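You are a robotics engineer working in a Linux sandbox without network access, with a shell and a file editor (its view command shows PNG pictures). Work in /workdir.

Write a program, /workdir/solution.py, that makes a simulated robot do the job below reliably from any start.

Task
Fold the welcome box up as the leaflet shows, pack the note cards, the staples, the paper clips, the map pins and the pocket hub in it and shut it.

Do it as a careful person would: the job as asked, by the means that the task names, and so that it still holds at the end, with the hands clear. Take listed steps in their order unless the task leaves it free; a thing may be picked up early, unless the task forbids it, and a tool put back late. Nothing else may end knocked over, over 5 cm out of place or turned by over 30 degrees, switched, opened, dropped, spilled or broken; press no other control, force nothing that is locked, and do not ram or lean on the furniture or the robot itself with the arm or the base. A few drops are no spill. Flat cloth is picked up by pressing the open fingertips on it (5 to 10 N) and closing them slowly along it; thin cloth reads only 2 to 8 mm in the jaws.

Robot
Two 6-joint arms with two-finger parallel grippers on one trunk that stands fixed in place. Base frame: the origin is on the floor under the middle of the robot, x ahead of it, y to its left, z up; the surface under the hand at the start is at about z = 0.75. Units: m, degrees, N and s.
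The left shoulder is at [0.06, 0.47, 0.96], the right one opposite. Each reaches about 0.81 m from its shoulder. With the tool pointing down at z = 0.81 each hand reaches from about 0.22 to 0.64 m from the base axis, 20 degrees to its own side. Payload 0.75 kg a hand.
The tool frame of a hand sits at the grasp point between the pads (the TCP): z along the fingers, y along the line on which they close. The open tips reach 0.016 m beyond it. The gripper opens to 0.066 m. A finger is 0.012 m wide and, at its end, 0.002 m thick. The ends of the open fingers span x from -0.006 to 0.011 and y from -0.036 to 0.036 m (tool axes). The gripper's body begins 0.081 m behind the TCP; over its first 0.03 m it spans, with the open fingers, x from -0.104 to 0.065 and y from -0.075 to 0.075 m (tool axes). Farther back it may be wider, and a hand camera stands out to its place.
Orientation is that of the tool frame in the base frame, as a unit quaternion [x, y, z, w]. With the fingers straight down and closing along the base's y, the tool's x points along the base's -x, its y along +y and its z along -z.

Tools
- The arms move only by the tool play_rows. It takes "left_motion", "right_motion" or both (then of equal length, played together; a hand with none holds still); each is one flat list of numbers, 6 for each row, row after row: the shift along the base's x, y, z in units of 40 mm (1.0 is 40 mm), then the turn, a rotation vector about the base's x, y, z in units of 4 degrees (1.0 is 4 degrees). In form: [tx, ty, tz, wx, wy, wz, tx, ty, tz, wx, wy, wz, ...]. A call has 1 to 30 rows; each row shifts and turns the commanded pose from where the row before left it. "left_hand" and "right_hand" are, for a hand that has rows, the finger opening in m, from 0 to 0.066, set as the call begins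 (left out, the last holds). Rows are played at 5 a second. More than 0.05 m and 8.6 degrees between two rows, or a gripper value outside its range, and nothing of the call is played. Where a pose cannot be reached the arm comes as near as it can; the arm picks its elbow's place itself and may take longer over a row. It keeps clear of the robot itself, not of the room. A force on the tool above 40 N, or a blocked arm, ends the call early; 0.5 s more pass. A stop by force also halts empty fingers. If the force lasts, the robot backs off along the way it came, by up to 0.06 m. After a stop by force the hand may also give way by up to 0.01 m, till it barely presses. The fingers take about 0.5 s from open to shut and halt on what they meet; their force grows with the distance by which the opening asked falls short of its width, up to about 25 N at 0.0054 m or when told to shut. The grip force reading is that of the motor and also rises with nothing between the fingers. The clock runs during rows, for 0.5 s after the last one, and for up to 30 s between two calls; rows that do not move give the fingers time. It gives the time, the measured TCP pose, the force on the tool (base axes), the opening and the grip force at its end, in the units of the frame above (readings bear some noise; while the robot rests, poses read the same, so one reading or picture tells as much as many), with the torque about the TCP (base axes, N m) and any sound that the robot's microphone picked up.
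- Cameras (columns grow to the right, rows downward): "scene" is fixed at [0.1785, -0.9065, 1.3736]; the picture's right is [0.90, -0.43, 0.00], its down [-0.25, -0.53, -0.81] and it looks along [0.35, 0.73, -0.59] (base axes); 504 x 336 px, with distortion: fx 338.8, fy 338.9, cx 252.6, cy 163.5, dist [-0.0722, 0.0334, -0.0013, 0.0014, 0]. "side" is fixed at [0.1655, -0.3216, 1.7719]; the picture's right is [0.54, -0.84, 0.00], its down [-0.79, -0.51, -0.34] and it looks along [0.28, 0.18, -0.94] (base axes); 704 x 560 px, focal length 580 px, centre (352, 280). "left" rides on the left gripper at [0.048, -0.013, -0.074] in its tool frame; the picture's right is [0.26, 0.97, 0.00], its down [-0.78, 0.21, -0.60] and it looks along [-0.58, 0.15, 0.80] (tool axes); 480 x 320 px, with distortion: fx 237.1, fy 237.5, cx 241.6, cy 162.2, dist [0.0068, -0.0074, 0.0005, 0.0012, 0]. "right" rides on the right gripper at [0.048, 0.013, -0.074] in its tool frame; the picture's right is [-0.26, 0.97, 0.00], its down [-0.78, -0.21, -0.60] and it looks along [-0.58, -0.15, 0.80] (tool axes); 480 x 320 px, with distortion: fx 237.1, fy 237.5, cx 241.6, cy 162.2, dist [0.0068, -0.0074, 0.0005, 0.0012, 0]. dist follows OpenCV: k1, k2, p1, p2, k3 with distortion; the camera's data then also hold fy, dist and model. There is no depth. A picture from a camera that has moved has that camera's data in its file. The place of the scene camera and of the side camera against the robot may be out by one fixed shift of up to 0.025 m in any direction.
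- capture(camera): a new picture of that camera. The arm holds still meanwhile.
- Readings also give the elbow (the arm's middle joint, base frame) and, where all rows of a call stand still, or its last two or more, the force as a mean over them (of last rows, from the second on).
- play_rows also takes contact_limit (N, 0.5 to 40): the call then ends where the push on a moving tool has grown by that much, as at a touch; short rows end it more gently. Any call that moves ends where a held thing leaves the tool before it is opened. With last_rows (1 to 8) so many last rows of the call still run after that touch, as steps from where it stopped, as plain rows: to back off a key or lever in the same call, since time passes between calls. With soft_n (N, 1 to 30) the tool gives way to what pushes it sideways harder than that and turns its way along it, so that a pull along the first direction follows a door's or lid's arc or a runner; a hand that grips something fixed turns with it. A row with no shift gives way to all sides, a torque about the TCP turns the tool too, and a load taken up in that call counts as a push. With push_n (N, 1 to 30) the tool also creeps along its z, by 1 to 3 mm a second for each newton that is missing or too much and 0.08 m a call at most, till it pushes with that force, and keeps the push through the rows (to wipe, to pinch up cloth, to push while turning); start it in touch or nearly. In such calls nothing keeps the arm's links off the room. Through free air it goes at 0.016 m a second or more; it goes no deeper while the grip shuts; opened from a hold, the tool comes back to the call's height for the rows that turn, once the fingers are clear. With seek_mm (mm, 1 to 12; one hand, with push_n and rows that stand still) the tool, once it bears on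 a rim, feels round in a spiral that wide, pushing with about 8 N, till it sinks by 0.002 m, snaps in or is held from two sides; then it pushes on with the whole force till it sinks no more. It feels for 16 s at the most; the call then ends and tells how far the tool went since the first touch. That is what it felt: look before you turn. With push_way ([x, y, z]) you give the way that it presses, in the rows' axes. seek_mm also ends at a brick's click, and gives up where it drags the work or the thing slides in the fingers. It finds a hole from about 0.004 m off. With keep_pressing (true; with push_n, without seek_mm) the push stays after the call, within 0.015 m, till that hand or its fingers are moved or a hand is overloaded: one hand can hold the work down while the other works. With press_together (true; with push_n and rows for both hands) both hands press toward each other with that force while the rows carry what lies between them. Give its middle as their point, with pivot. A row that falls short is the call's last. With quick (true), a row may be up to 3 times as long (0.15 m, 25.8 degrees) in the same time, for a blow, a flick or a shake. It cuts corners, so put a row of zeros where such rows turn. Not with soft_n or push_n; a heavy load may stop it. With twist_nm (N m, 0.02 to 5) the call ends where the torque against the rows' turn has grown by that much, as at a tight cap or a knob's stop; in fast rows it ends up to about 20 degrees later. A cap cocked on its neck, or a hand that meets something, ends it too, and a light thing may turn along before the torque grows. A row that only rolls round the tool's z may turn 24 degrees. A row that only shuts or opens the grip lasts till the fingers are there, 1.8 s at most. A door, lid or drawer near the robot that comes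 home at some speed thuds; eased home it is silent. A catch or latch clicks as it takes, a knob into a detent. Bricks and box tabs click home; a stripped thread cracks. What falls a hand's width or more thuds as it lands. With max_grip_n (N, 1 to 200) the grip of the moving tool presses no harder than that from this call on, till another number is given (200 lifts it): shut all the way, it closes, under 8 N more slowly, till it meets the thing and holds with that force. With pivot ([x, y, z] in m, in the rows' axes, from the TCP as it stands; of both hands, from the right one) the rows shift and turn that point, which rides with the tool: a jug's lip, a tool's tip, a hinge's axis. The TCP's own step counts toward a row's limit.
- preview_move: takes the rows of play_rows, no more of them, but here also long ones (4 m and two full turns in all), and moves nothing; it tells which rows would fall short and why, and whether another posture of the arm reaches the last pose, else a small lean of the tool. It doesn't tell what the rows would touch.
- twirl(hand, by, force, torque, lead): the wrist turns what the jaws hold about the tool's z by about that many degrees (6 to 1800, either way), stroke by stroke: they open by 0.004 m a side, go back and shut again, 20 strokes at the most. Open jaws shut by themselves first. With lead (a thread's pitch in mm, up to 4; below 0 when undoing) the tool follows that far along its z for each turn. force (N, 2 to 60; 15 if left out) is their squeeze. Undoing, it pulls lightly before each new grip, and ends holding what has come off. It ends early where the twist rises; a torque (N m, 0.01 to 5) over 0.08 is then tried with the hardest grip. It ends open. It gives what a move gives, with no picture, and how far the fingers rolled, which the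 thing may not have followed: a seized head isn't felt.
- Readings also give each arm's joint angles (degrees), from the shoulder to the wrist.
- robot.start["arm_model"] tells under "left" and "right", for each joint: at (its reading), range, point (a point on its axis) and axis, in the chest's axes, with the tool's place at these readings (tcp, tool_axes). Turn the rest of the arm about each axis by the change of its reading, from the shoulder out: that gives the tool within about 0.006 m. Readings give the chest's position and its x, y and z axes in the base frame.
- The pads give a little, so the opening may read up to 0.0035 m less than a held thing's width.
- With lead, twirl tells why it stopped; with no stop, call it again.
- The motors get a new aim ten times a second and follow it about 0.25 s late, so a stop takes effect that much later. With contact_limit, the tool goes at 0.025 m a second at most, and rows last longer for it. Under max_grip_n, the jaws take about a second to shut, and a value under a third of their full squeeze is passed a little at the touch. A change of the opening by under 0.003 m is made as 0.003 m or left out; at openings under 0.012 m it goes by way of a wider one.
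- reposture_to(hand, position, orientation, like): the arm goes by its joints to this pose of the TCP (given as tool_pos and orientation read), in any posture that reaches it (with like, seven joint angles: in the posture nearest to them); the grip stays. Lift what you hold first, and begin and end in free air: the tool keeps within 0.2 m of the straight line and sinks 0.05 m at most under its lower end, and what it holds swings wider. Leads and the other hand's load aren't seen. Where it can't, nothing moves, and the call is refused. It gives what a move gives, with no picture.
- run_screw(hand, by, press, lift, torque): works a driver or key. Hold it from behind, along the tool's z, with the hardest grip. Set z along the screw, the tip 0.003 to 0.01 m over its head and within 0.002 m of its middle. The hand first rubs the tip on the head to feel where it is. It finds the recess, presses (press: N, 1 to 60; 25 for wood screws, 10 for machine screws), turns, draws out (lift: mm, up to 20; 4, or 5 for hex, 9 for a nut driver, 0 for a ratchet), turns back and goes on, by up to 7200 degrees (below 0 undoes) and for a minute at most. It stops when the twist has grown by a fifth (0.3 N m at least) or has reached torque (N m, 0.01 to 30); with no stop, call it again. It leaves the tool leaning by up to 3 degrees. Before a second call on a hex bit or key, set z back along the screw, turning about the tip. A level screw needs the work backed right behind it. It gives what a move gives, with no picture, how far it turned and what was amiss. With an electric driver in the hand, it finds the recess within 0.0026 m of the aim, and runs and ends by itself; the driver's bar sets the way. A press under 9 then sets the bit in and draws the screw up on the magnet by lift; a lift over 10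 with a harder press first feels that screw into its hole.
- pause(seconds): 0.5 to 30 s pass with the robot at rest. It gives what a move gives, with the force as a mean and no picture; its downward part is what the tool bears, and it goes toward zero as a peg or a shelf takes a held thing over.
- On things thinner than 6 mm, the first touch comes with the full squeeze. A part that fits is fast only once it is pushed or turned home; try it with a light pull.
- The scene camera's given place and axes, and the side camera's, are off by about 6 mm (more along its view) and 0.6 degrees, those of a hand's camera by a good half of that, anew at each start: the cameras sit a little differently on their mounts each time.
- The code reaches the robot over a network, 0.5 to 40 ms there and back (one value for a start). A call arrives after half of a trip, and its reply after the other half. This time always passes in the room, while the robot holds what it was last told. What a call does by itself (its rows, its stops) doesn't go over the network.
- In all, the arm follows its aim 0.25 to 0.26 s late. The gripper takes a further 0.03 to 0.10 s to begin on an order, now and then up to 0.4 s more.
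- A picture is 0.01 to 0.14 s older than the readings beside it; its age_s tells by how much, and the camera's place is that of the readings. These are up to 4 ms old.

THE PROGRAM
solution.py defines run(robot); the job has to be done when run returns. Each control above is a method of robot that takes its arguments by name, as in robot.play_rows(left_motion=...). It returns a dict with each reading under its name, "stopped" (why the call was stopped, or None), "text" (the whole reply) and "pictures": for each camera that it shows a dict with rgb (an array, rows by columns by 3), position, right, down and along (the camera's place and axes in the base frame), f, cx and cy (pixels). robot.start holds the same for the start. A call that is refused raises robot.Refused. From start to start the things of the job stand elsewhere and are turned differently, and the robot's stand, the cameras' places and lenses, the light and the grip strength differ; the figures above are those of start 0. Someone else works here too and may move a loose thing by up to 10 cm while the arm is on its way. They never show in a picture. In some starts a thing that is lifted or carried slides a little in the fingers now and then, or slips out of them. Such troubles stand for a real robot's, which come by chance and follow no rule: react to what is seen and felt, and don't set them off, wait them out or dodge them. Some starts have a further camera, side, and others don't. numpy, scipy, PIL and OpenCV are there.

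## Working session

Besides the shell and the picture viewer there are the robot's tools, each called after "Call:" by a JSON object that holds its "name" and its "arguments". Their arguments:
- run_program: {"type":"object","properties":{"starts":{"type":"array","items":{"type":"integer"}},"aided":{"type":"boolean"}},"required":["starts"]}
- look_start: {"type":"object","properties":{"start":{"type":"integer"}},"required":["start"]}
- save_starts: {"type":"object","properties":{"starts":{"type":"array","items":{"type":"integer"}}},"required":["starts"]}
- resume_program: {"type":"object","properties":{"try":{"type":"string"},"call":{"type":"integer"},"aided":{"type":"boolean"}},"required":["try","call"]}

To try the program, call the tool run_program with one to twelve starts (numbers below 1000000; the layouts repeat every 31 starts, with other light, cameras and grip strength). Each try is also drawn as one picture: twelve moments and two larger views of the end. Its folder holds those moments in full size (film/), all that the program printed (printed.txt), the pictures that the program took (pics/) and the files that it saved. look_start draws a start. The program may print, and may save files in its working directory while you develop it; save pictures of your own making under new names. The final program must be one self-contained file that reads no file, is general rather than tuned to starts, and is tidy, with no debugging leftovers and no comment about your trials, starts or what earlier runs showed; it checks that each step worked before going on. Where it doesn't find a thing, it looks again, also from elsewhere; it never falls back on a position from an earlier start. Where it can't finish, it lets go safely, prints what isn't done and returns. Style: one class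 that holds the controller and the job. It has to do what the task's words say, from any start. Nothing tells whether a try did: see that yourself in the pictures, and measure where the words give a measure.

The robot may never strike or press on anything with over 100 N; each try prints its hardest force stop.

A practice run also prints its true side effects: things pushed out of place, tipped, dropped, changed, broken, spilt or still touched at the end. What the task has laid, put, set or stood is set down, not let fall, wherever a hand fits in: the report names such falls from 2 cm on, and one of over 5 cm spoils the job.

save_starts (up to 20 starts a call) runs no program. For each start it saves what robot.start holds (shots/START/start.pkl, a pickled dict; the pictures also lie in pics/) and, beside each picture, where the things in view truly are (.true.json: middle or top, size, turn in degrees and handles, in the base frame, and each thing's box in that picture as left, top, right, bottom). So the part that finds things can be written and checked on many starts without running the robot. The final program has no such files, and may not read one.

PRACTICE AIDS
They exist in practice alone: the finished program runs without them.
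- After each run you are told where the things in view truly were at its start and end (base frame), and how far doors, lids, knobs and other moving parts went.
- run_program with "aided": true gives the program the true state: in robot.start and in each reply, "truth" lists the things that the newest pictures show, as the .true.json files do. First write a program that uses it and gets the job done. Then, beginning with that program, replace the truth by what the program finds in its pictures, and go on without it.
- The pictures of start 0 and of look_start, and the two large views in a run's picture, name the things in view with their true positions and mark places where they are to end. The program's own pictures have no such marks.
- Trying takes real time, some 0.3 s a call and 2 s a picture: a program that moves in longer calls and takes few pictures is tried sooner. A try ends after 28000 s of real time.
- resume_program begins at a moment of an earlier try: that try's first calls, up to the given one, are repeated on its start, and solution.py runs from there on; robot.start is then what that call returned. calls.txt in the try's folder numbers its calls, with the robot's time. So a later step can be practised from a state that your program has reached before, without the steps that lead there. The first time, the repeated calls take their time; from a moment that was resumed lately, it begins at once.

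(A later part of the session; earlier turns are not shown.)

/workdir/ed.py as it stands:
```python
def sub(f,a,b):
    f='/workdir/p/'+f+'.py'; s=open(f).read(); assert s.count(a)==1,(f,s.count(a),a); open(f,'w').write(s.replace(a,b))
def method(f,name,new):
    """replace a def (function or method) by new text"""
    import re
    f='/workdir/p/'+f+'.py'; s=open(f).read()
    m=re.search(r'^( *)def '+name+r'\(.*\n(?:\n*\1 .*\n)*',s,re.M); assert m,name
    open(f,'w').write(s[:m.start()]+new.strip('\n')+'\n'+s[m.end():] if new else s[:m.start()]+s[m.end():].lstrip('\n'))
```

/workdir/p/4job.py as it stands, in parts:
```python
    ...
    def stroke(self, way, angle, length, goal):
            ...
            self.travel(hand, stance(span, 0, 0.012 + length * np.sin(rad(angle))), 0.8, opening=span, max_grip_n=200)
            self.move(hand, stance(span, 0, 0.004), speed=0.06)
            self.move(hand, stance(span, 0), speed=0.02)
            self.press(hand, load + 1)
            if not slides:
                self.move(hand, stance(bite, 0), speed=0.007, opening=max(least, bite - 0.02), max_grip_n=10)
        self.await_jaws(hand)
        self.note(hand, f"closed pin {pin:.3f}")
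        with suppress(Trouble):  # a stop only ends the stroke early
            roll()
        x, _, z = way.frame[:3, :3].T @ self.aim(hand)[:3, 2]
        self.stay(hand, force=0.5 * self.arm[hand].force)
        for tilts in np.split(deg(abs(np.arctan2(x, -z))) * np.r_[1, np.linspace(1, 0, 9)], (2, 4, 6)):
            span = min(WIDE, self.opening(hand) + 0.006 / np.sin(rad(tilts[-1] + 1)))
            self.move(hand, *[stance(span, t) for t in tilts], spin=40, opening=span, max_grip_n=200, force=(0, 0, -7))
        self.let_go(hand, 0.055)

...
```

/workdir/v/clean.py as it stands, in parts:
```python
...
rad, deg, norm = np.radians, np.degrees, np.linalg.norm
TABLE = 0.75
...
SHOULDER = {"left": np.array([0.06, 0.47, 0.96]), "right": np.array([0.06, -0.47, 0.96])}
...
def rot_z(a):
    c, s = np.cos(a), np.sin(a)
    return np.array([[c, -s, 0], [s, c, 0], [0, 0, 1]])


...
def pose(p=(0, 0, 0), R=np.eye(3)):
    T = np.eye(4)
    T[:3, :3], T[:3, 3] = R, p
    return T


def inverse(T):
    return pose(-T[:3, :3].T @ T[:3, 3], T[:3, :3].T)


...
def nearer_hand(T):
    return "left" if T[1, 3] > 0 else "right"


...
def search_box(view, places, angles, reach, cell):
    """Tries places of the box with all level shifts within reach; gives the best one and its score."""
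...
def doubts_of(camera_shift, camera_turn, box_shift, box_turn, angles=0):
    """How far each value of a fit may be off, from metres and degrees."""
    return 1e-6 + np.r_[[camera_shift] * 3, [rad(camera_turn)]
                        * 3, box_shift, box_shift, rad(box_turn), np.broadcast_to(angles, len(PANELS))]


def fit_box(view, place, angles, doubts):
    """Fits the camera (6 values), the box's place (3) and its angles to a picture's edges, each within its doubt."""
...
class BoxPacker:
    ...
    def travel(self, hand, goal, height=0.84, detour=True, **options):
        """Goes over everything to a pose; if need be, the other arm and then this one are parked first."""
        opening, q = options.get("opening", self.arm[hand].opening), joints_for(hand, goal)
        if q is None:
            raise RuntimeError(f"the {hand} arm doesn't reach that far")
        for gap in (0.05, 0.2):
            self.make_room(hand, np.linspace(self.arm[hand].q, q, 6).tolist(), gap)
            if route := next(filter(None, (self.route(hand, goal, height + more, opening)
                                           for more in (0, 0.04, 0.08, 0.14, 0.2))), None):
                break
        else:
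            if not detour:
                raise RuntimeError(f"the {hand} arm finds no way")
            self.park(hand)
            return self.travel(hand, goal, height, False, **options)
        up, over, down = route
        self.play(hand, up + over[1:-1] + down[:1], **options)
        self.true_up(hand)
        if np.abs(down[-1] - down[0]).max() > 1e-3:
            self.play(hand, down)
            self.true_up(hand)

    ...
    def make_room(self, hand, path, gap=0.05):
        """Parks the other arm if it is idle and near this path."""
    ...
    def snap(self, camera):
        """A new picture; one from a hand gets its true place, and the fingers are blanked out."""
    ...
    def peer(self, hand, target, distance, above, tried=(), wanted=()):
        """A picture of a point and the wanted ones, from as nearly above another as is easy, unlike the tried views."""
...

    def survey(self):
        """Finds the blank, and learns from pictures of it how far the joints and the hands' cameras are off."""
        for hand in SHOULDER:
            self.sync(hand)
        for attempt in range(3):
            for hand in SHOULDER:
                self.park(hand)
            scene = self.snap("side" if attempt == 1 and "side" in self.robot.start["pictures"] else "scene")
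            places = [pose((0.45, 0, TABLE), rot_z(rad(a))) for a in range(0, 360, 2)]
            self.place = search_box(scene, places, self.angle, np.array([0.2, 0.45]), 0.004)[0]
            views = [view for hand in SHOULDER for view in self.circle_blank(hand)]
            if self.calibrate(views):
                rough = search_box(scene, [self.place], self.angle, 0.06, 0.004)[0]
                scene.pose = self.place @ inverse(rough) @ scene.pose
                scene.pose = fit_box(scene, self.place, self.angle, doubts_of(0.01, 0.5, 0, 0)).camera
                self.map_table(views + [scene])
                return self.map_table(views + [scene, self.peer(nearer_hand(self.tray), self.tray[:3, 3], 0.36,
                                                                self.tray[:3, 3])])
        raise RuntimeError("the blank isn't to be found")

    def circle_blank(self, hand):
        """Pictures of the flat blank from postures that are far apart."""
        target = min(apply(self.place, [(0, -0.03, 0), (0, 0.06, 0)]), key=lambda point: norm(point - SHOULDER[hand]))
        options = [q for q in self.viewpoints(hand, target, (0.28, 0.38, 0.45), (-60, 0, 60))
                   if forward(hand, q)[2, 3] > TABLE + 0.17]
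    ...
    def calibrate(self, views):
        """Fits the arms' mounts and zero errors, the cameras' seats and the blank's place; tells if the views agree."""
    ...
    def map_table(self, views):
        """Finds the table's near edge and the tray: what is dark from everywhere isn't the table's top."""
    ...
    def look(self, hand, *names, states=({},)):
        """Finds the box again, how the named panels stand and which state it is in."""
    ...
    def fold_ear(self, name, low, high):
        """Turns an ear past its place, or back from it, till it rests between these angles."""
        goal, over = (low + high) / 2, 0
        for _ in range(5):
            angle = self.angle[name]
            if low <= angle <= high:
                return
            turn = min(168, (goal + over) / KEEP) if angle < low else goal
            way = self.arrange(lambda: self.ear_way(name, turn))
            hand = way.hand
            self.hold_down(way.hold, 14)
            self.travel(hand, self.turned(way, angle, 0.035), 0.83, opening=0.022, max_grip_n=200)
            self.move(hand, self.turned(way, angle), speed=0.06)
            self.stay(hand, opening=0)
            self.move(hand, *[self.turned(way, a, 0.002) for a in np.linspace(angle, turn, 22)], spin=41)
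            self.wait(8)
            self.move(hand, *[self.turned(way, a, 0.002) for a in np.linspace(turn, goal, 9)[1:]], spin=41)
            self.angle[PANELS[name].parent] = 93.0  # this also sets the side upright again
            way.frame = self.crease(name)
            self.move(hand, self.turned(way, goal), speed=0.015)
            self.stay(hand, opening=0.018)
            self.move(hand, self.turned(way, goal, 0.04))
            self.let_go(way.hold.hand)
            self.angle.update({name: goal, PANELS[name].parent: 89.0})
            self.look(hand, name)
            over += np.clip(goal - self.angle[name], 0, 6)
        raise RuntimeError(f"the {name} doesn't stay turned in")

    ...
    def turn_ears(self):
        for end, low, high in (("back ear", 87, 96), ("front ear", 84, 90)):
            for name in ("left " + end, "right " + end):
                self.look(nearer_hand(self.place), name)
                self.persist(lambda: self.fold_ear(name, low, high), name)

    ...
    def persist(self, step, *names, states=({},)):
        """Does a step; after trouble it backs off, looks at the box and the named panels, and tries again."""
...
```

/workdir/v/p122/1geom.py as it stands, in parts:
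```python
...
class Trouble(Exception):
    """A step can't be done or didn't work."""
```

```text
truly, at the start (base frame, m): welcome box middle [0.359, -0.212, 0.751], turned 160.0 degrees; note cards middle [0.52, 0.068, 0.763], turned -124.0 degrees; welcome box inside top [0.359, -0.213, 0.753], turned 160.0 degrees; staples middle [0.468, 0.143, 0.762], turned -39.0 degrees; paper clips middle [0.43, 0.089, 0.764], turned -34.0 degrees; map pins middle [0.394, 0.205, 0.764], turned -41.0 degrees; pocket hub middle [0.354, 0.15, 0.762], turned -35.0 degrees; welcome box front wall middle [0.396, -0.112, 0.751], turned to -0.0 degrees (shut 90.0, open 0.0); welcome box wall top middle [0.405, -0.087, 0.751], turned to -0.0 degrees (shut 90.0, open 0.0); welcome box left side middle [0.477, -0.255, 0.751], turned to 0.0 degrees (shut 90.0, open 0.0); welcome box right side middle [0.241, -0.168, 0.751], turned to 0.0 degrees (shut 90.0, open 0.0); welcome box inner wall middle [0.414, -0.061, 0.751], turned to -0.0 degrees (shut 90.0, open 0.0); welcome box back wall middle [0.323, -0.311, 0.751], turned to -0.0 degrees (shut 90.0, open 0.0); welcome box left front ear middle [0.514, -0.154, 0.751], turned to -0.0 degrees (shut 90.0, open 0.0); welcome box right front ear middle [0.278, -0.068, 0.751], turned to -0.0 degrees (shut 90.0, open 0.0); goods tray middle [0.442, 0.128, 0.754], turned -127.0 degrees
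truly, at the end (base frame, m): welcome box middle [0.325, -0.06, 0.751], turned 177.0 degrees; note cards middle [0.324, -0.067, 0.762], turned -93.0 degrees; welcome box inside top [0.325, -0.062, 0.753], turned 177.0 degrees; staples middle [0.27, -0.034, 0.761], turned -94.0 degrees; paper clips middle [0.382, -0.044, 0.763], turned -91.0 degrees; map pins middle [0.266, -0.099, 0.763], turned 87.0 degrees; pocket hub middle [0.379, -0.099, 0.761], turned 91.0 degrees; welcome box back wall middle [0.321, -0.143, 0.776], turned to 87.5 degrees (shut 90.0, open 0.0); welcome box right back ear middle [0.248, -0.134, 0.775], turned to 90.6 degrees (shut 90.0, open 0.0); goods tray middle [0.442, 0.127, 0.754], turned -127.0 degrees; box leaflet middle [0.68, -0.291, 0.883], turned -84.0 degrees; welcome box lid middle [0.325, -0.067, 0.799], turned to 93.0 degrees (shut 90.0, open 0.0); welcome box left lid wing middle [0.42, -0.069, 0.78], turned to 96.5 degrees (shut 90.0, open 0.0); welcome box left side middle [0.426, -0.065, 0.776], turned to 91.6 degrees (shut 90.0, open 0.0); welcome box right lid wing middle [0.231, -0.06, 0.78], turned to 97.5 degrees (shut 90.0, open 0.0); welcome box right side middle [0.225, -0.055, 0.776], turned to 91.4 degrees (shut 90.0, open 0.0)
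truly, parts that move: welcome box front wall turns from 90 (shut) to 0 (open) degrees: -0 at the start, -3.6 to 90.8 on the way, 89.4 at the end; welcome box wall top turns from 90 (shut) to 0 (open) degrees: -0 at the start, -0.1 to 98.4 on the way, 93.4 at the end; welcome box left side turns from 90 (shut) to 0 (open) degrees: 0 at the start, 0 to 149.6 on the way, 91.6 at the end; welcome box right side turns from 90 (shut) to 0 (open) degrees: 0 at the start, 0 to 155.4 on the way, 91.4 at the end; welcome box inner wall turns from 90 (shut) to 0 (open) degrees: -0 at the start, -0 to 109.7 on the way, 85.8 at the end; welcome box back wall turns from 90 (shut) to 0 (open) degrees: -0 at the start, -1 to 90.6 on the way, 87.5 at the end; welcome box left front ear turns from 90 (shut) to 0 (open) degrees: -0 at the start, -40.4 to 147.6 on the way, 89.6 at the end; welcome box right front ear turns from 90 (shut) to 0 (open) degrees: -0 at the start, -64 to 148.1 on the way, 89.6 at the end

start 223: the program ran to its end; ended at 1868 s after 884 calls; force stops 0; side effects: none; picture: runs/124_start223/film.png
truly, at the start (base frame, m): welcome box middle [0.338, -0.095, 0.751], turned -176.0 degrees; note cards middle [0.398, 0.166, 0.763], turned 179.0 degrees; welcome box inside top [0.338, -0.097, 0.753], turned -176.0 degrees; staples middle [0.432, 0.25, 0.762], turned -96.0 degrees; paper clips middle [0.366, 0.253, 0.764], turned -91.0 degrees; map pins middle [0.443, 0.346, 0.764], turned -98.0 degrees; pocket hub middle [0.376, 0.349, 0.762], turned -92.0 degrees; welcome box front wall middle [0.331, 0.01, 0.751], turned to -0.0 degrees (shut 90.0, open 0.0); welcome box wall top middle [0.329, 0.037, 0.751], turned to -0.0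 degrees (shut 90.0, open 0.0); welcome box inner wall middle [0.327, 0.064, 0.751], turned to -0.0 degrees (shut 90.0, open 0.0); welcome box right front ear middle [0.206, 0.003, 0.751], turned to -0.0 degrees (shut 90.0, open 0.0); welcome box right side middle [0.213, -0.104, 0.751], turned to 0.0 degrees (shut 90.0, open 0.0); welcome box left front ear middle [0.456, 0.021, 0.751], turned to -0.0 degrees (shut 90.0, open 0.0); goods tray middle [0.405, 0.264, 0.754], turned 176.0 degrees; welcome box left side middle [0.464, -0.087, 0.751], turned to 0.0 degrees (shut 90.0, open 0.0); welcome box back wall middle [0.346, -0.201, 0.751], turned to -0.0 degrees (shut 90.0, open 0.0)
truly, at the end (base frame, m): welcome box middle [0.389, -0.015, 0.751], turned -170.0 degrees; note cards middle [0.385, -0.026, 0.762], turned -80.0 degrees; welcome box inside top [0.39, -0.016, 0.753], turned -170.0 degrees; staples middle [0.328, 0.004, 0.761], turned -84.0 degrees; paper clips middle [0.441, 0.022, 0.763], turned -75.0 degrees; map pins middle [0.341, -0.064, 0.763], turned -76.0 degrees; pocket hub middle [0.449, -0.049, 0.761], turned -80.0 degrees; goods tray middle [0.405, 0.264, 0.754], turned 176.0 degrees; welcome box right back ear middle [0.33, -0.104, 0.775], turned to 90.5 degrees (shut 90.0, open 0.0); welcome box back wall middle [0.404, -0.096, 0.776], turned to 87.4 degrees (shut 90.0, open 0.0); welcome box wall top middle [0.376, 0.063, 0.799], turned to 91.7 degrees (shut 90.0, open 0.0); welcome box front wall middle [0.375, 0.066, 0.776], turned to 89.4 degrees (shut 90.0, open 0.0); welcome box inner wall middle [0.377, 0.059, 0.776], turned to 87.5 degrees (shut 90.0, open 0.0); welcome box lid flap middle [0.377, 0.055, 0.781], turned to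 87.4 degrees (shut 90.0, open 0.0); welcome box left front ear middle [0.447, 0.075, 0.775], turned to 89.6 degrees (shut 90.0, open 0.0); welcome box left back ear middle [0.476, -0.079, 0.775], turned to 90.3 degrees (shut 90.0, open 0.0)
truly, parts that move: welcome box front wall turns from 90 (shut) to 0 (open) degrees: -0 at the start, -2.4 to 90.9 on the way, 89.4 at the end; welcome box wall top turns from 90 (shut) to 0 (open) degrees: -0 at the start, -0 to 98.2 on the way, 91.7 at the end; welcome box inner wall turns from 90 (shut) to 0 (open) degrees: -0 at the start, -1.1 to 110.1 on the way, 87.5 at the end; welcome box right front ear turns from 90 (shut) to 0 (open) degrees: -0 at the start, -37.9 to 147.2 on the way, 89.6 at the end; welcome box right side turns from 90 (shut) to 0 (open) degrees: 0 at the start, 0 to 148.9 on the way, 91.6 at the end; welcome box left front ear turns from 90 (shut) to 0 (open) degrees: -0 at the start, -66.9 to 146.7 on the way, 89.6 at the end; welcome box left side turns from 90 (shut) to 0 (open) degrees: 0 at the start, 0 to 156.6 on the way, 91.3 at the end; welcome box back wall turns from 90 (shut) to 0 (open) degrees: -0 at the start, -0.5 to 90.6 on the way, 87.4 at the end

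start 224: the program ran to its end; ended at 841 s after 395 calls; force stops 0; side effects: none; picture: runs/124_start224/film.png
truly, at the start (base frame, m): welcome box middle [0.452, -0.203, 0.751], turned 160.0 degrees; note cards middle [0.547, 0.265, 0.763], turned -26.0 degrees; welcome box inside top [0.452, -0.205, 0.753], turned 160.0 degrees; staples middle [0.481, 0.203, 0.762], turned 59.0 degrees; paper clips middle [0.539, 0.173, 0.764], turned 64.0 degrees; map pins middle [0.43, 0.121, 0.764], turned 57.0 degrees; pocket hub middle [0.49, 0.089, 0.762], turned 63.0 degrees; welcome box right side middle [0.334, -0.16, 0.751], turned to 0.0 degrees (shut 90.0, open 0.0); welcome box right front ear middle [0.372, -0.059, 0.751], turned to -0.0 degrees (shut 90.0, open 0.0); welcome box right back ear middle [0.298, -0.259, 0.751], turned to 0.0 degrees (shut 90.0, open 0.0); welcome box front wall middle [0.489, -0.104, 0.751], turned to -0.0 degrees (shut 90.0, open 0.0); welcome box wall top middle [0.498, -0.078, 0.751], turned to -0.0 degrees (shut 90.0, open 0.0); goods tray middle [0.499, 0.179, 0.754], turned -29.0 degrees; welcome box back wall middle [0.416, -0.303, 0.751], turned to -0.0 degrees (shut 90.0, open 0.0); welcome box inner wall middle [0.508, -0.053, 0.751], turned to -0.0 degrees (shut 90.0, open 0.0); welcome box right lid wing middle [0.271, -0.36, 0.751], turned to 0.0 degrees (shut 90.0, open 0.0)
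truly, at the end (base frame, m): welcome box middle [0.44, -0.128, 0.752], turned 98.0 degrees; note cards middle [0.558, 0.279, 0.763], turned -19.0 degrees; welcome box inside top [0.439, -0.128, 0.753], turned 98.0 degrees; staples middle [0.501, 0.21, 0.762], turned 67.0 degrees; paper clips middle [0.563, 0.187, 0.764], turned 71.0 degrees; map pins middle [0.462, 0.121, 0.764], turned 64.0 degrees; pocket hub middle [0.525, 0.098, 0.762], turned 70.0 degrees; welcome box left lid wing middle [0.249, -0.271, 0.752], turned to 0.1 degrees (shut 90.0, open 0.0); welcome box left back ear middle [0.374, -0.212, 0.775], turned to 91.2 degrees (shut 90.0, open 0.0); welcome box left side middle [0.454, -0.228, 0.776], turned to 91.5 degrees (shut 90.0, open 0.0); welcome box back wall middle [0.336, -0.143, 0.752], turned to -0.0 degrees (shut 90.0, open 0.0); welcome box lid middle [0.236, -0.157, 0.751], turned to 0.0 degrees (shut 90.0, open 0.0); welcome box left front ear middle [0.529, -0.187, 0.775], turned to 87.1 degrees (shut 90.0, open 0.0); goods tray middle [0.523, 0.188, 0.754], turned -21.0 degrees; welcome box lid flap middle [0.141, -0.17, 0.752], turned to 0.0 degrees (shut 90.0, open 0.0); box leaflet middle [0.708, -0.349, 0.883], turned -106.0 degrees
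truly, parts that move: welcome box right side turns from 90 (shut) to 0 (open) degrees: 0 at the start, 0 to 154.6 on the way, 90.7 at the end; welcome box right front ear turns from 90 (shut) to 0 (open) degrees: -0 at the start, -58.6 to 0.3 on the way, -24.6 at the end; welcome box right back ear turns from 90 (shut) to 0 (open) degrees: 0 at the start, -58.5 to 154.2 on the way, 91 at the end; welcome box front wall turns from 90 (shut) to 0 (open) degrees: -0 at the start, -4.4 to 0.3 on the way, 0.1 at the end; welcome box wall top turns from 90 (shut) to 0 (open) degrees: -0 at the start, -0 to 1.4 on the way, 0.6 at the end; welcome box back wall turns from 90 (shut) to 0 (open) degrees: -0 at the start, -0.6 to 1.4 on the way, -0 at the end; welcome box inner wall turns from 90 (shut) to 0 (open) degrees: -0 at the start, -0 to 2.5 on the way, 0.6 at the end; welcome box right lid wing turns from 90 (shut) to 0 (open) degrees: 0 at the start, 0 to 0.3 on the way, 0.3 at the end
Not done: turning the ears in, locking the front wall, raising the back wall, packing the map pins, packing the staples, packing the paper clips, packing the note cards, packing the pocket hub, shutting the lid; the left arm finds no way.

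start 226: the program ran to its end; ended at 2497 s after 1260 calls; force stops 0; side effects: none; picture: runs/124_start226/film.png
truly, at the start (base frame, m): welcome box middle [0.336, -0.223, 0.751], turned -166.0 degrees; note cards middle [0.459, 0.167, 0.763], turned 36.0 degrees; welcome box inside top [0.336, -0.225, 0.753], turned -166.0 degrees; staples middle [0.483, 0.079, 0.762], turned 121.0 degrees; paper clips middle [0.537, 0.117, 0.764], turned 126.0 degrees; map pins middle [0.532, -0.004, 0.764], turned 119.0 degrees; pocket hub middle [0.588, 0.035, 0.762], turned 125.0 degrees; welcome box back wall middle [0.361, -0.326, 0.751], turned to -0.0 degrees (shut 90.0, open 0.0); welcome box left side middle [0.458, -0.193, 0.751], turned to 0.0 degrees (shut 90.0, open 0.0); welcome box front wall middle [0.311, -0.12, 0.751], turned to -0.0 degrees (shut 90.0, open 0.0); welcome box wall top middle [0.305, -0.093, 0.751], turned to -0.0 degrees (shut 90.0, open 0.0); welcome box right side middle [0.214, -0.252, 0.751], turned to 0.0 degrees (shut 90.0, open 0.0); welcome box left back ear middle [0.483, -0.296, 0.751], turned to 0.0 degrees (shut 90.0, open 0.0); welcome box left front ear middle [0.433, -0.089, 0.751], turned to -0.0 degrees (shut 90.0, open 0.0); goods tray middle [0.513, 0.084, 0.754], turned 33.0 degrees; welcome box inner wall middle [0.298, -0.067, 0.751], turned to 0.0 degrees (shut 90.0, open 0.0)
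truly, at the end (base frame, m): welcome box middle [0.339, -0.046, 0.751], turned 176.0 degrees; note cards middle [0.336, -0.057, 0.762], turned 85.0 degrees; welcome box inside top [0.338, -0.048, 0.753], turned 176.0 degrees; staples middle [0.285, -0.018, 0.761], turned 84.0 degrees; paper clips middle [0.398, -0.024, 0.763], turned 90.0 degrees; map pins middle [0.282, -0.083, 0.763], turned 87.0 degrees; pocket hub middle [0.391, -0.081, 0.761], turned 88.0 degrees; welcome box back wall middle [0.332, -0.129, 0.776], turned to 87.4 degrees (shut 90.0, open 0.0); welcome box right back ear middle [0.259, -0.118, 0.775], turned to 90.0 degrees (shut 90.0, open 0.0); box leaflet middle [0.679, -0.382, 0.883], turned -102.0 degrees; welcome box lid middle [0.338, -0.053, 0.8], turned to 92.4 degrees (shut 90.0, open 0.0); welcome box left lid wing middle [0.433, -0.057, 0.781], turned to 94.8 degrees (shut 90.0, open 0.0); welcome box left side middle [0.439, -0.054, 0.776], turned to 91.6 degrees (shut 90.0, open 0.0); welcome box wall top middle [0.345, 0.032, 0.799], turned to 92.5 degrees (shut 90.0, open 0.0); welcome box right lid wing middle [0.243, -0.043, 0.781], turned to 95.8 degrees (shut 90.0, open 0.0); welcome box front wall middle [0.345, 0.035, 0.776], turned to 89.4 degrees (shut 90.0, open 0.0)
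truly, parts that move: welcome box back wall turns from 90 (shut) to 0 (open) degrees: -0 at the start, -0.9 to 90.6 on the way, 87.4 at the end; welcome box left side turns from 90 (shut) to 0 (open) degrees: 0 at the start, 0 to 151.3 on the way, 91.6 at the end; welcome box front wall turns from 90 (shut) to 0 (open) degrees: -0 at the start, -3.7 to 90.9 on the way, 89.4 at the end; welcome box wall top turns from 90 (shut) to 0 (open) degrees: -0 at the start, -0.2 to 98.8 on the way, 92.5 at the end; welcome box right side turns from 90 (shut) to 0 (open) degrees: 0 at the start, 0 to 149.4 on the way, 91.6 at the end; welcome box left back ear turns from 90 (shut) to 0 (open) degrees: 0 at the start, -46.9 to 154.3 on the way, 90.1 at the end; welcome box left front ear turns from 90 (shut) to 0 (open) degrees: -0 at the start, -47 to 148 on the way, 89.6 at the end; welcome box inner wall turns from 90 (shut) to 0 (open) degrees: 0 at the start, -0.9 to 110 on the way, 86.7 at the end

start 227: the program ran to its end; ended at 1963 s after 953 calls; force stops 0; side effects: none; picture: runs/124_start227/film.png
truly, at the start (base frame, m): welcome box middle [0.379, -0.212, 0.751], turned 179.0 degrees; note cards middle [0.508, 0.102, 0.763], turned 173.0 degrees; welcome box inside top [0.379, -0.214, 0.753], turned 179.0 degrees; staples middle [0.55, 0.182, 0.762], turned -102.0 degrees; paper clips middle [0.484, 0.191, 0.764], turned -97.0 degrees; map pins middle [0.57, 0.277, 0.764], turned -104.0 degrees; pocket hub middle [0.503, 0.286, 0.762], turned -98.0 degrees; welcome box front wall middle [0.38, -0.106, 0.751], turned to -0.0 degrees (shut 90.0, open 0.0); welcome box wall top middle [0.38, -0.079, 0.751], turned to -0.0 degrees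 (shut 90.0, open 0.0); welcome box right front ear middle [0.255, -0.103, 0.751], turned to -0.0 degrees (shut 90.0, open 0.0); welcome box inner wall middle [0.381, -0.052, 0.751], turned to -0.0 degrees (shut 90.0, open 0.0); welcome box right side middle [0.253, -0.211, 0.751], turned to 0.0 degrees (shut 90.0, open 0.0); welcome box left front ear middle [0.506, -0.106, 0.751], turned to -0.0 degrees (shut 90.0, open 0.0); welcome box back wall middle [0.378, -0.318, 0.751], turned to -0.0 degrees (shut 90.0, open 0.0); welcome box left side middle [0.505, -0.213, 0.751], turned to 0.0 degrees (shut 90.0, open 0.0); welcome box right back ear middle [0.253, -0.316, 0.751], turned to 0.0 degrees (shut 90.0, open 0.0)
truly, at the end (base frame, m): welcome box middle [0.32, -0.043, 0.751], turned -176.0 degrees; note cards middle [0.317, -0.053, 0.762], turned 94.0 degrees; welcome box inside top [0.32, -0.044, 0.753], turned -176.0 degrees; staples middle [0.261, -0.02, 0.761], turned -86.0 degrees; paper clips middle [0.372, -0.016, 0.763], turned -84.0 degrees; map pins middle [0.269, -0.09, 0.763], turned -85.0 degrees; pocket hub middle [0.376, -0.079, 0.761], turned -86.0 degrees; welcome box back wall middle [0.326, -0.125, 0.776], turned to 87.5 degrees (shut 90.0, open 0.0); welcome box right back ear middle [0.252, -0.126, 0.775], turned to 90.7 degrees (shut 90.0, open 0.0); welcome box left back ear middle [0.399, -0.115, 0.775], turned to 90.5 degrees (shut 90.0, open 0.0); goods tray middle [0.526, 0.198, 0.754], turned 170.0 degrees; welcome box lid middle [0.32, -0.05, 0.799], turned to 92.7 degrees (shut 90.0, open 0.0); box leaflet middle [0.725, -0.325, 0.883], turned -88.0 degrees; welcome box right lid wing middle [0.225, -0.054, 0.781], turned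 to 95.8 degrees (shut 90.0, open 0.0); welcome box wall top middle [0.314, 0.036, 0.8], turned to 89.7 degrees (shut 90.0, open 0.0); welcome box right side middle [0.219, -0.05, 0.776], turned to 91.6 degrees (shut 90.0, open 0.0)
truly, parts that move: welcome box front wall turns from 90 (shut) to 0 (open) degrees: -0 at the start, -3.1 to 90.8 on the way, 89.4 at the end; welcome box wall top turns from 90 (shut) to 0 (open) degrees: -0 at the start, -0 to 98.9 on the way, 89.7 at the end; welcome box right front ear turns from 90 (shut) to 0 (open) degrees: -0 at the start, -49.3 to 146.7 on the way, 89.6 at the end; welcome box inner wall turns from 90 (shut) to 0 (open) degrees: -0 at the start, -1.1 to 109.6 on the way, 89.5 at the end; welcome box right side turns from 90 (shut) to 0 (open) degrees: 0 at the start, 0 to 151.9 on the way, 91.6 at the end; welcome box left front ear turns from 90 (shut) to 0 (open) degrees: -0 at the start, -64.3 to 148.7 on the way, 89.6 at the end; welcome box back wall turns from 90 (shut) to 0 (open) degrees: -0 at the start, -1.1 to 90.6 on the way, 87.5 at the end; welcome box left side turns from 90 (shut) to 0 (open) degrees: 0 at the start, 0 to 155.6 on the way, 91.3 at the end

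start 228: the program ran to its end; ended at 1955 s after 966 calls; force stops 1, the hardest at 42 N; side effects: none; picture: runs/124_start228/film.png
truly, at the start (base frame, m): welcome box middle [0.484, -0.318, 0.751], turned 31.0 degrees; note cards middle [0.48, 0.163, 0.763], turned 78.0 degrees; welcome box inside top [0.483, -0.317, 0.753], turned 31.0 degrees; staples middle [0.556, 0.114, 0.762], turned 163.0 degrees; paper clips middle [0.571, 0.178, 0.764], turned 168.0 degrees; map pins middle [0.648, 0.084, 0.764], turned 161.0 degrees; pocket hub middle [0.664, 0.151, 0.762], turned 167.0 degrees; welcome box left back ear middle [0.323, -0.291, 0.751], turned to 0.0 degrees (shut 90.0, open 0.0); welcome box back wall middle [0.431, -0.227, 0.751], turned to -0.0 degrees (shut 90.0, open 0.0); goods tray middle [0.575, 0.137, 0.754], turned 75.0 degrees; welcome box left lid wing middle [0.278, -0.196, 0.751], turned to 0.0 degrees (shut 90.0, open 0.0); welcome box lid middle [0.379, -0.14, 0.751], turned to -0.0 degrees (shut 90.0, open 0.0); welcome box lid flap middle [0.331, -0.058, 0.751], turned to 0.0 degrees (shut 90.0, open 0.0); welcome box left side middle [0.376, -0.382, 0.751], turned to 0.0 degrees (shut 90.0, open 0.0); welcome box right lid wing middle [0.477, -0.079, 0.751], turned to 0.0 degrees (shut 90.0, open 0.0); welcome box right back ear middle [0.539, -0.164, 0.751], turned to 0.0 degrees (shut 90.0, open 0.0)
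truly, at the end (base frame, m): welcome box middle [0.368, -0.002, 0.751], turned 169.0 degrees; note cards middle [0.365, -0.014, 0.762], turned 78.0 degrees; welcome box inside top [0.367, -0.004, 0.753], turned 169.0 degrees; staples middle [0.319, 0.034, 0.761], turned 78.0 degrees; paper clips middle [0.425, 0.013, 0.763], turned 79.0 degrees; map pins middle [0.308, -0.038, 0.763], turned 79.0 degrees; pocket hub middle [0.416, -0.052, 0.761], turned 79.0 degrees; welcome box back wall middle [0.352, -0.083, 0.776], turned to 87.4 degrees (shut 90.0, open 0.0); welcome box left back ear middle [0.425, -0.093, 0.775], turned to 90.1 degrees (shut 90.0, open 0.0); welcome box right front ear middle [0.312, 0.089, 0.775], turned to 89.6 degrees (shut 90.0, open 0.0); welcome box wall top middle [0.383, 0.075, 0.8], turned to 89.7 degrees (shut 90.0, open 0.0); welcome box front wall middle [0.383, 0.078, 0.776], turned to 89.4 degrees (shut 90.0, open 0.0); welcome box right back ear middle [0.28, -0.065, 0.775], turned to 90.2 degrees (shut 90.0, open 0.0); welcome box inner wall middle [0.382, 0.071, 0.776], turned to 89.4 degrees (shut 90.0, open 0.0); welcome box lid flap middle [0.381, 0.067, 0.78], turned to 87.1 degrees (shut 90.0, open 0.0); goods tray middle [0.582, 0.151, 0.754], turned 78.0 degrees
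truly, parts that move: welcome box left back ear turns from 90 (shut) to 0 (open) degrees: 0 at the start, -40.6 to 154 on the way, 90.1 at the end; welcome box back wall turns from 90 (shut) to 0 (open) degrees: -0 at the start, -1.6 to 90.6 on the way, 87.4 at the end; welcome box left lid wing turns from 90 (shut) to 0 (open) degrees: 0 at the start, 0 to 163.7 on the way, 96.3 at the end; welcome box lid turns from 90 (shut) to 0 (open) degrees: -0 at the start, -1.7 to 92.5 on the way, 92.5 at the end; welcome box lid flap turns from 90 (shut) to 0 (open) degrees: 0 at the start, 0 to 121 on the way, 87.1 at the end; welcome box left side turns from 90 (shut) to 0 (open) degrees: 0 at the start, 0 to 149.3 on the way, 90.8 at the end; welcome box right lid wing turns from 90 (shut) to 0 (open) degrees: 0 at the start, 0 to 162.6 on the way, 95.8 at the end; welcome box right back ear turns from 90 (shut) to 0 (open) degrees: 0 at the start, -59.6 to 153.5 on the way, 90.2 at the end
```

View /workdir/runs/124_start224/film.png

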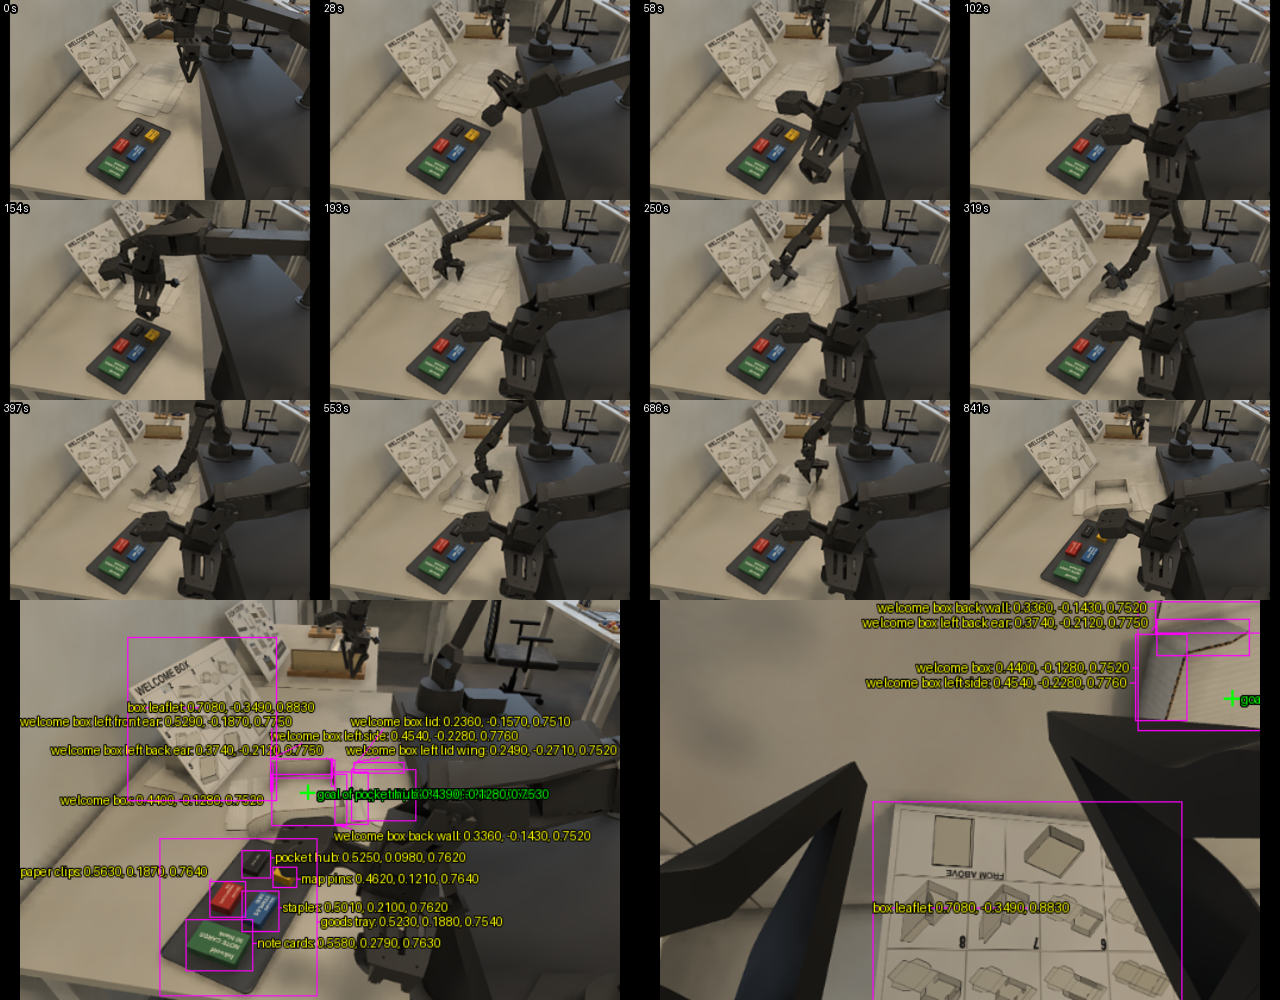

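```bash
cd /workdir && cp solution.py v/clean124.py
tail -32 runs/124_start224/calls.txt | cut -c1-170; ls runs/124_start224/pics | wc -l; ls runs/124_start224/pics | tail -8
```

```text
364 765.8 s play_rows
365 767.3 s play_rows
366 768.2 s play_rows
367 771.9 s play_rows
368 772.8 s play_rows
369 773.9 s play_rows
370 777.5 s play_rows
371 777.5 s capture
372 783.9 s play_rows
373 785.2 s play_rows
374 786.3 s play_rows
375 787.2 s play_rows
376 788.1 s play_rows
377 790.5 s play_rows
378 791.4 s play_rows
379 792.5 s play_rows
380 793.4 s play_rows
381 799.9 s play_rows
382 803.0 s play_rows
383 811.5 s pause
384 813.6 s play_rows
385 814.5 s play_rows
386 815.2 s play_rows
387 816.1 s play_rows
388 818.8 s play_rows
389 821.6 s play_rows
390 821.6 s capture
391 826.7 s play_rows
392 828.4 s play_rows
393 829.5 s play_rows
394 835.0 s play_rows
395 840.8 s play_rows
92
403_right.json
403_right.png
405_right.json
405_right.png
416_right.json
416_right.png
436_right.json
436_right.png
```

```bash
cd /workdir && python3 - <<'E'
from ed import *
sub('4job','''                self.look(nearer_hand(self.place), name)
                self.persist(lambda: self.fold_ear''','''                self.persist(lambda: self.fold_ear''')
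sub('4job','''        goal, over = (low + high) / 2, 0
''','''        goal, over = (low + high) / 2, 0
        self.look(nearer_hand(self.place), name)
''')
sub('2arm','''            self.make_room(hand, np.linspace(self.arm[hand].q, q, 6).tolist(), gap)
''','''            with suppress(Trouble):
                self.make_room(hand, np.linspace(self.arm[hand].q, q, 6).tolist(), gap)
''')
method('3see','survey','''
    def survey(self):
        """Finds the blank, starting from the other fixed camera where the first one doesn't lead to it."""
        for camera in ("scene", "side" if "side" in self.robot.start["pictures"] else "scene"):
            with suppress(Trouble):
                return self.survey_from(camera)
        self.survey_from("scene")

    def survey_from(self, camera):
        """Finds the blank, and learns from pictures of it how far the joints and the hands' cameras are off."""
        for step, hand in product((self.sync, self.park), SHOULDER):
            step(hand)
        scene = self.snap(camera)
        places = [pose((0.45, 0, TABLE), rot_z(rad(a))) for a in range(0, 360, 2)]
        self.place = search_box(scene, places, self.angle, np.array([0.2, 0.45]), 0.004)[0]
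        views = [view for hand in SHOULDER for view in self.circle_blank(hand)]
        if not self.calibrate(views):
            raise Trouble("the blank isn't to be found")
        rough = search_box(scene, [self.place], self.angle, 0.06, 0.004)[0]
        scene.pose = self.place @ inverse(rough) @ scene.pose
        scene.pose = fit_box(scene, self.place, self.angle, doubts_of(0.01, 0.5, 0, 0)).camera
        self.map_table(views + [scene])
        self.map_table(views + [scene, self.peer(nearer_hand(self.tray), self.tray[:3, 3], 0.36, self.tray[:3, 3])])
''')
E
./mk; python3 - <<'E'
import cv2,glob,numpy as np
F=sorted(glob.glob('/workdir/runs/124_start224/pics/*.png'))[-9:]
ims=[cv2.putText(cv2.imread(f),f[-14:],(5,15),0,.5,(0,0,255)) for f in F]
cv2.imwrite('/workdir/v/a.png',np.vstack([np.hstack(ims[i:i+3]) for i in (0,3,6)]))
E
```

```text
(no output)
```

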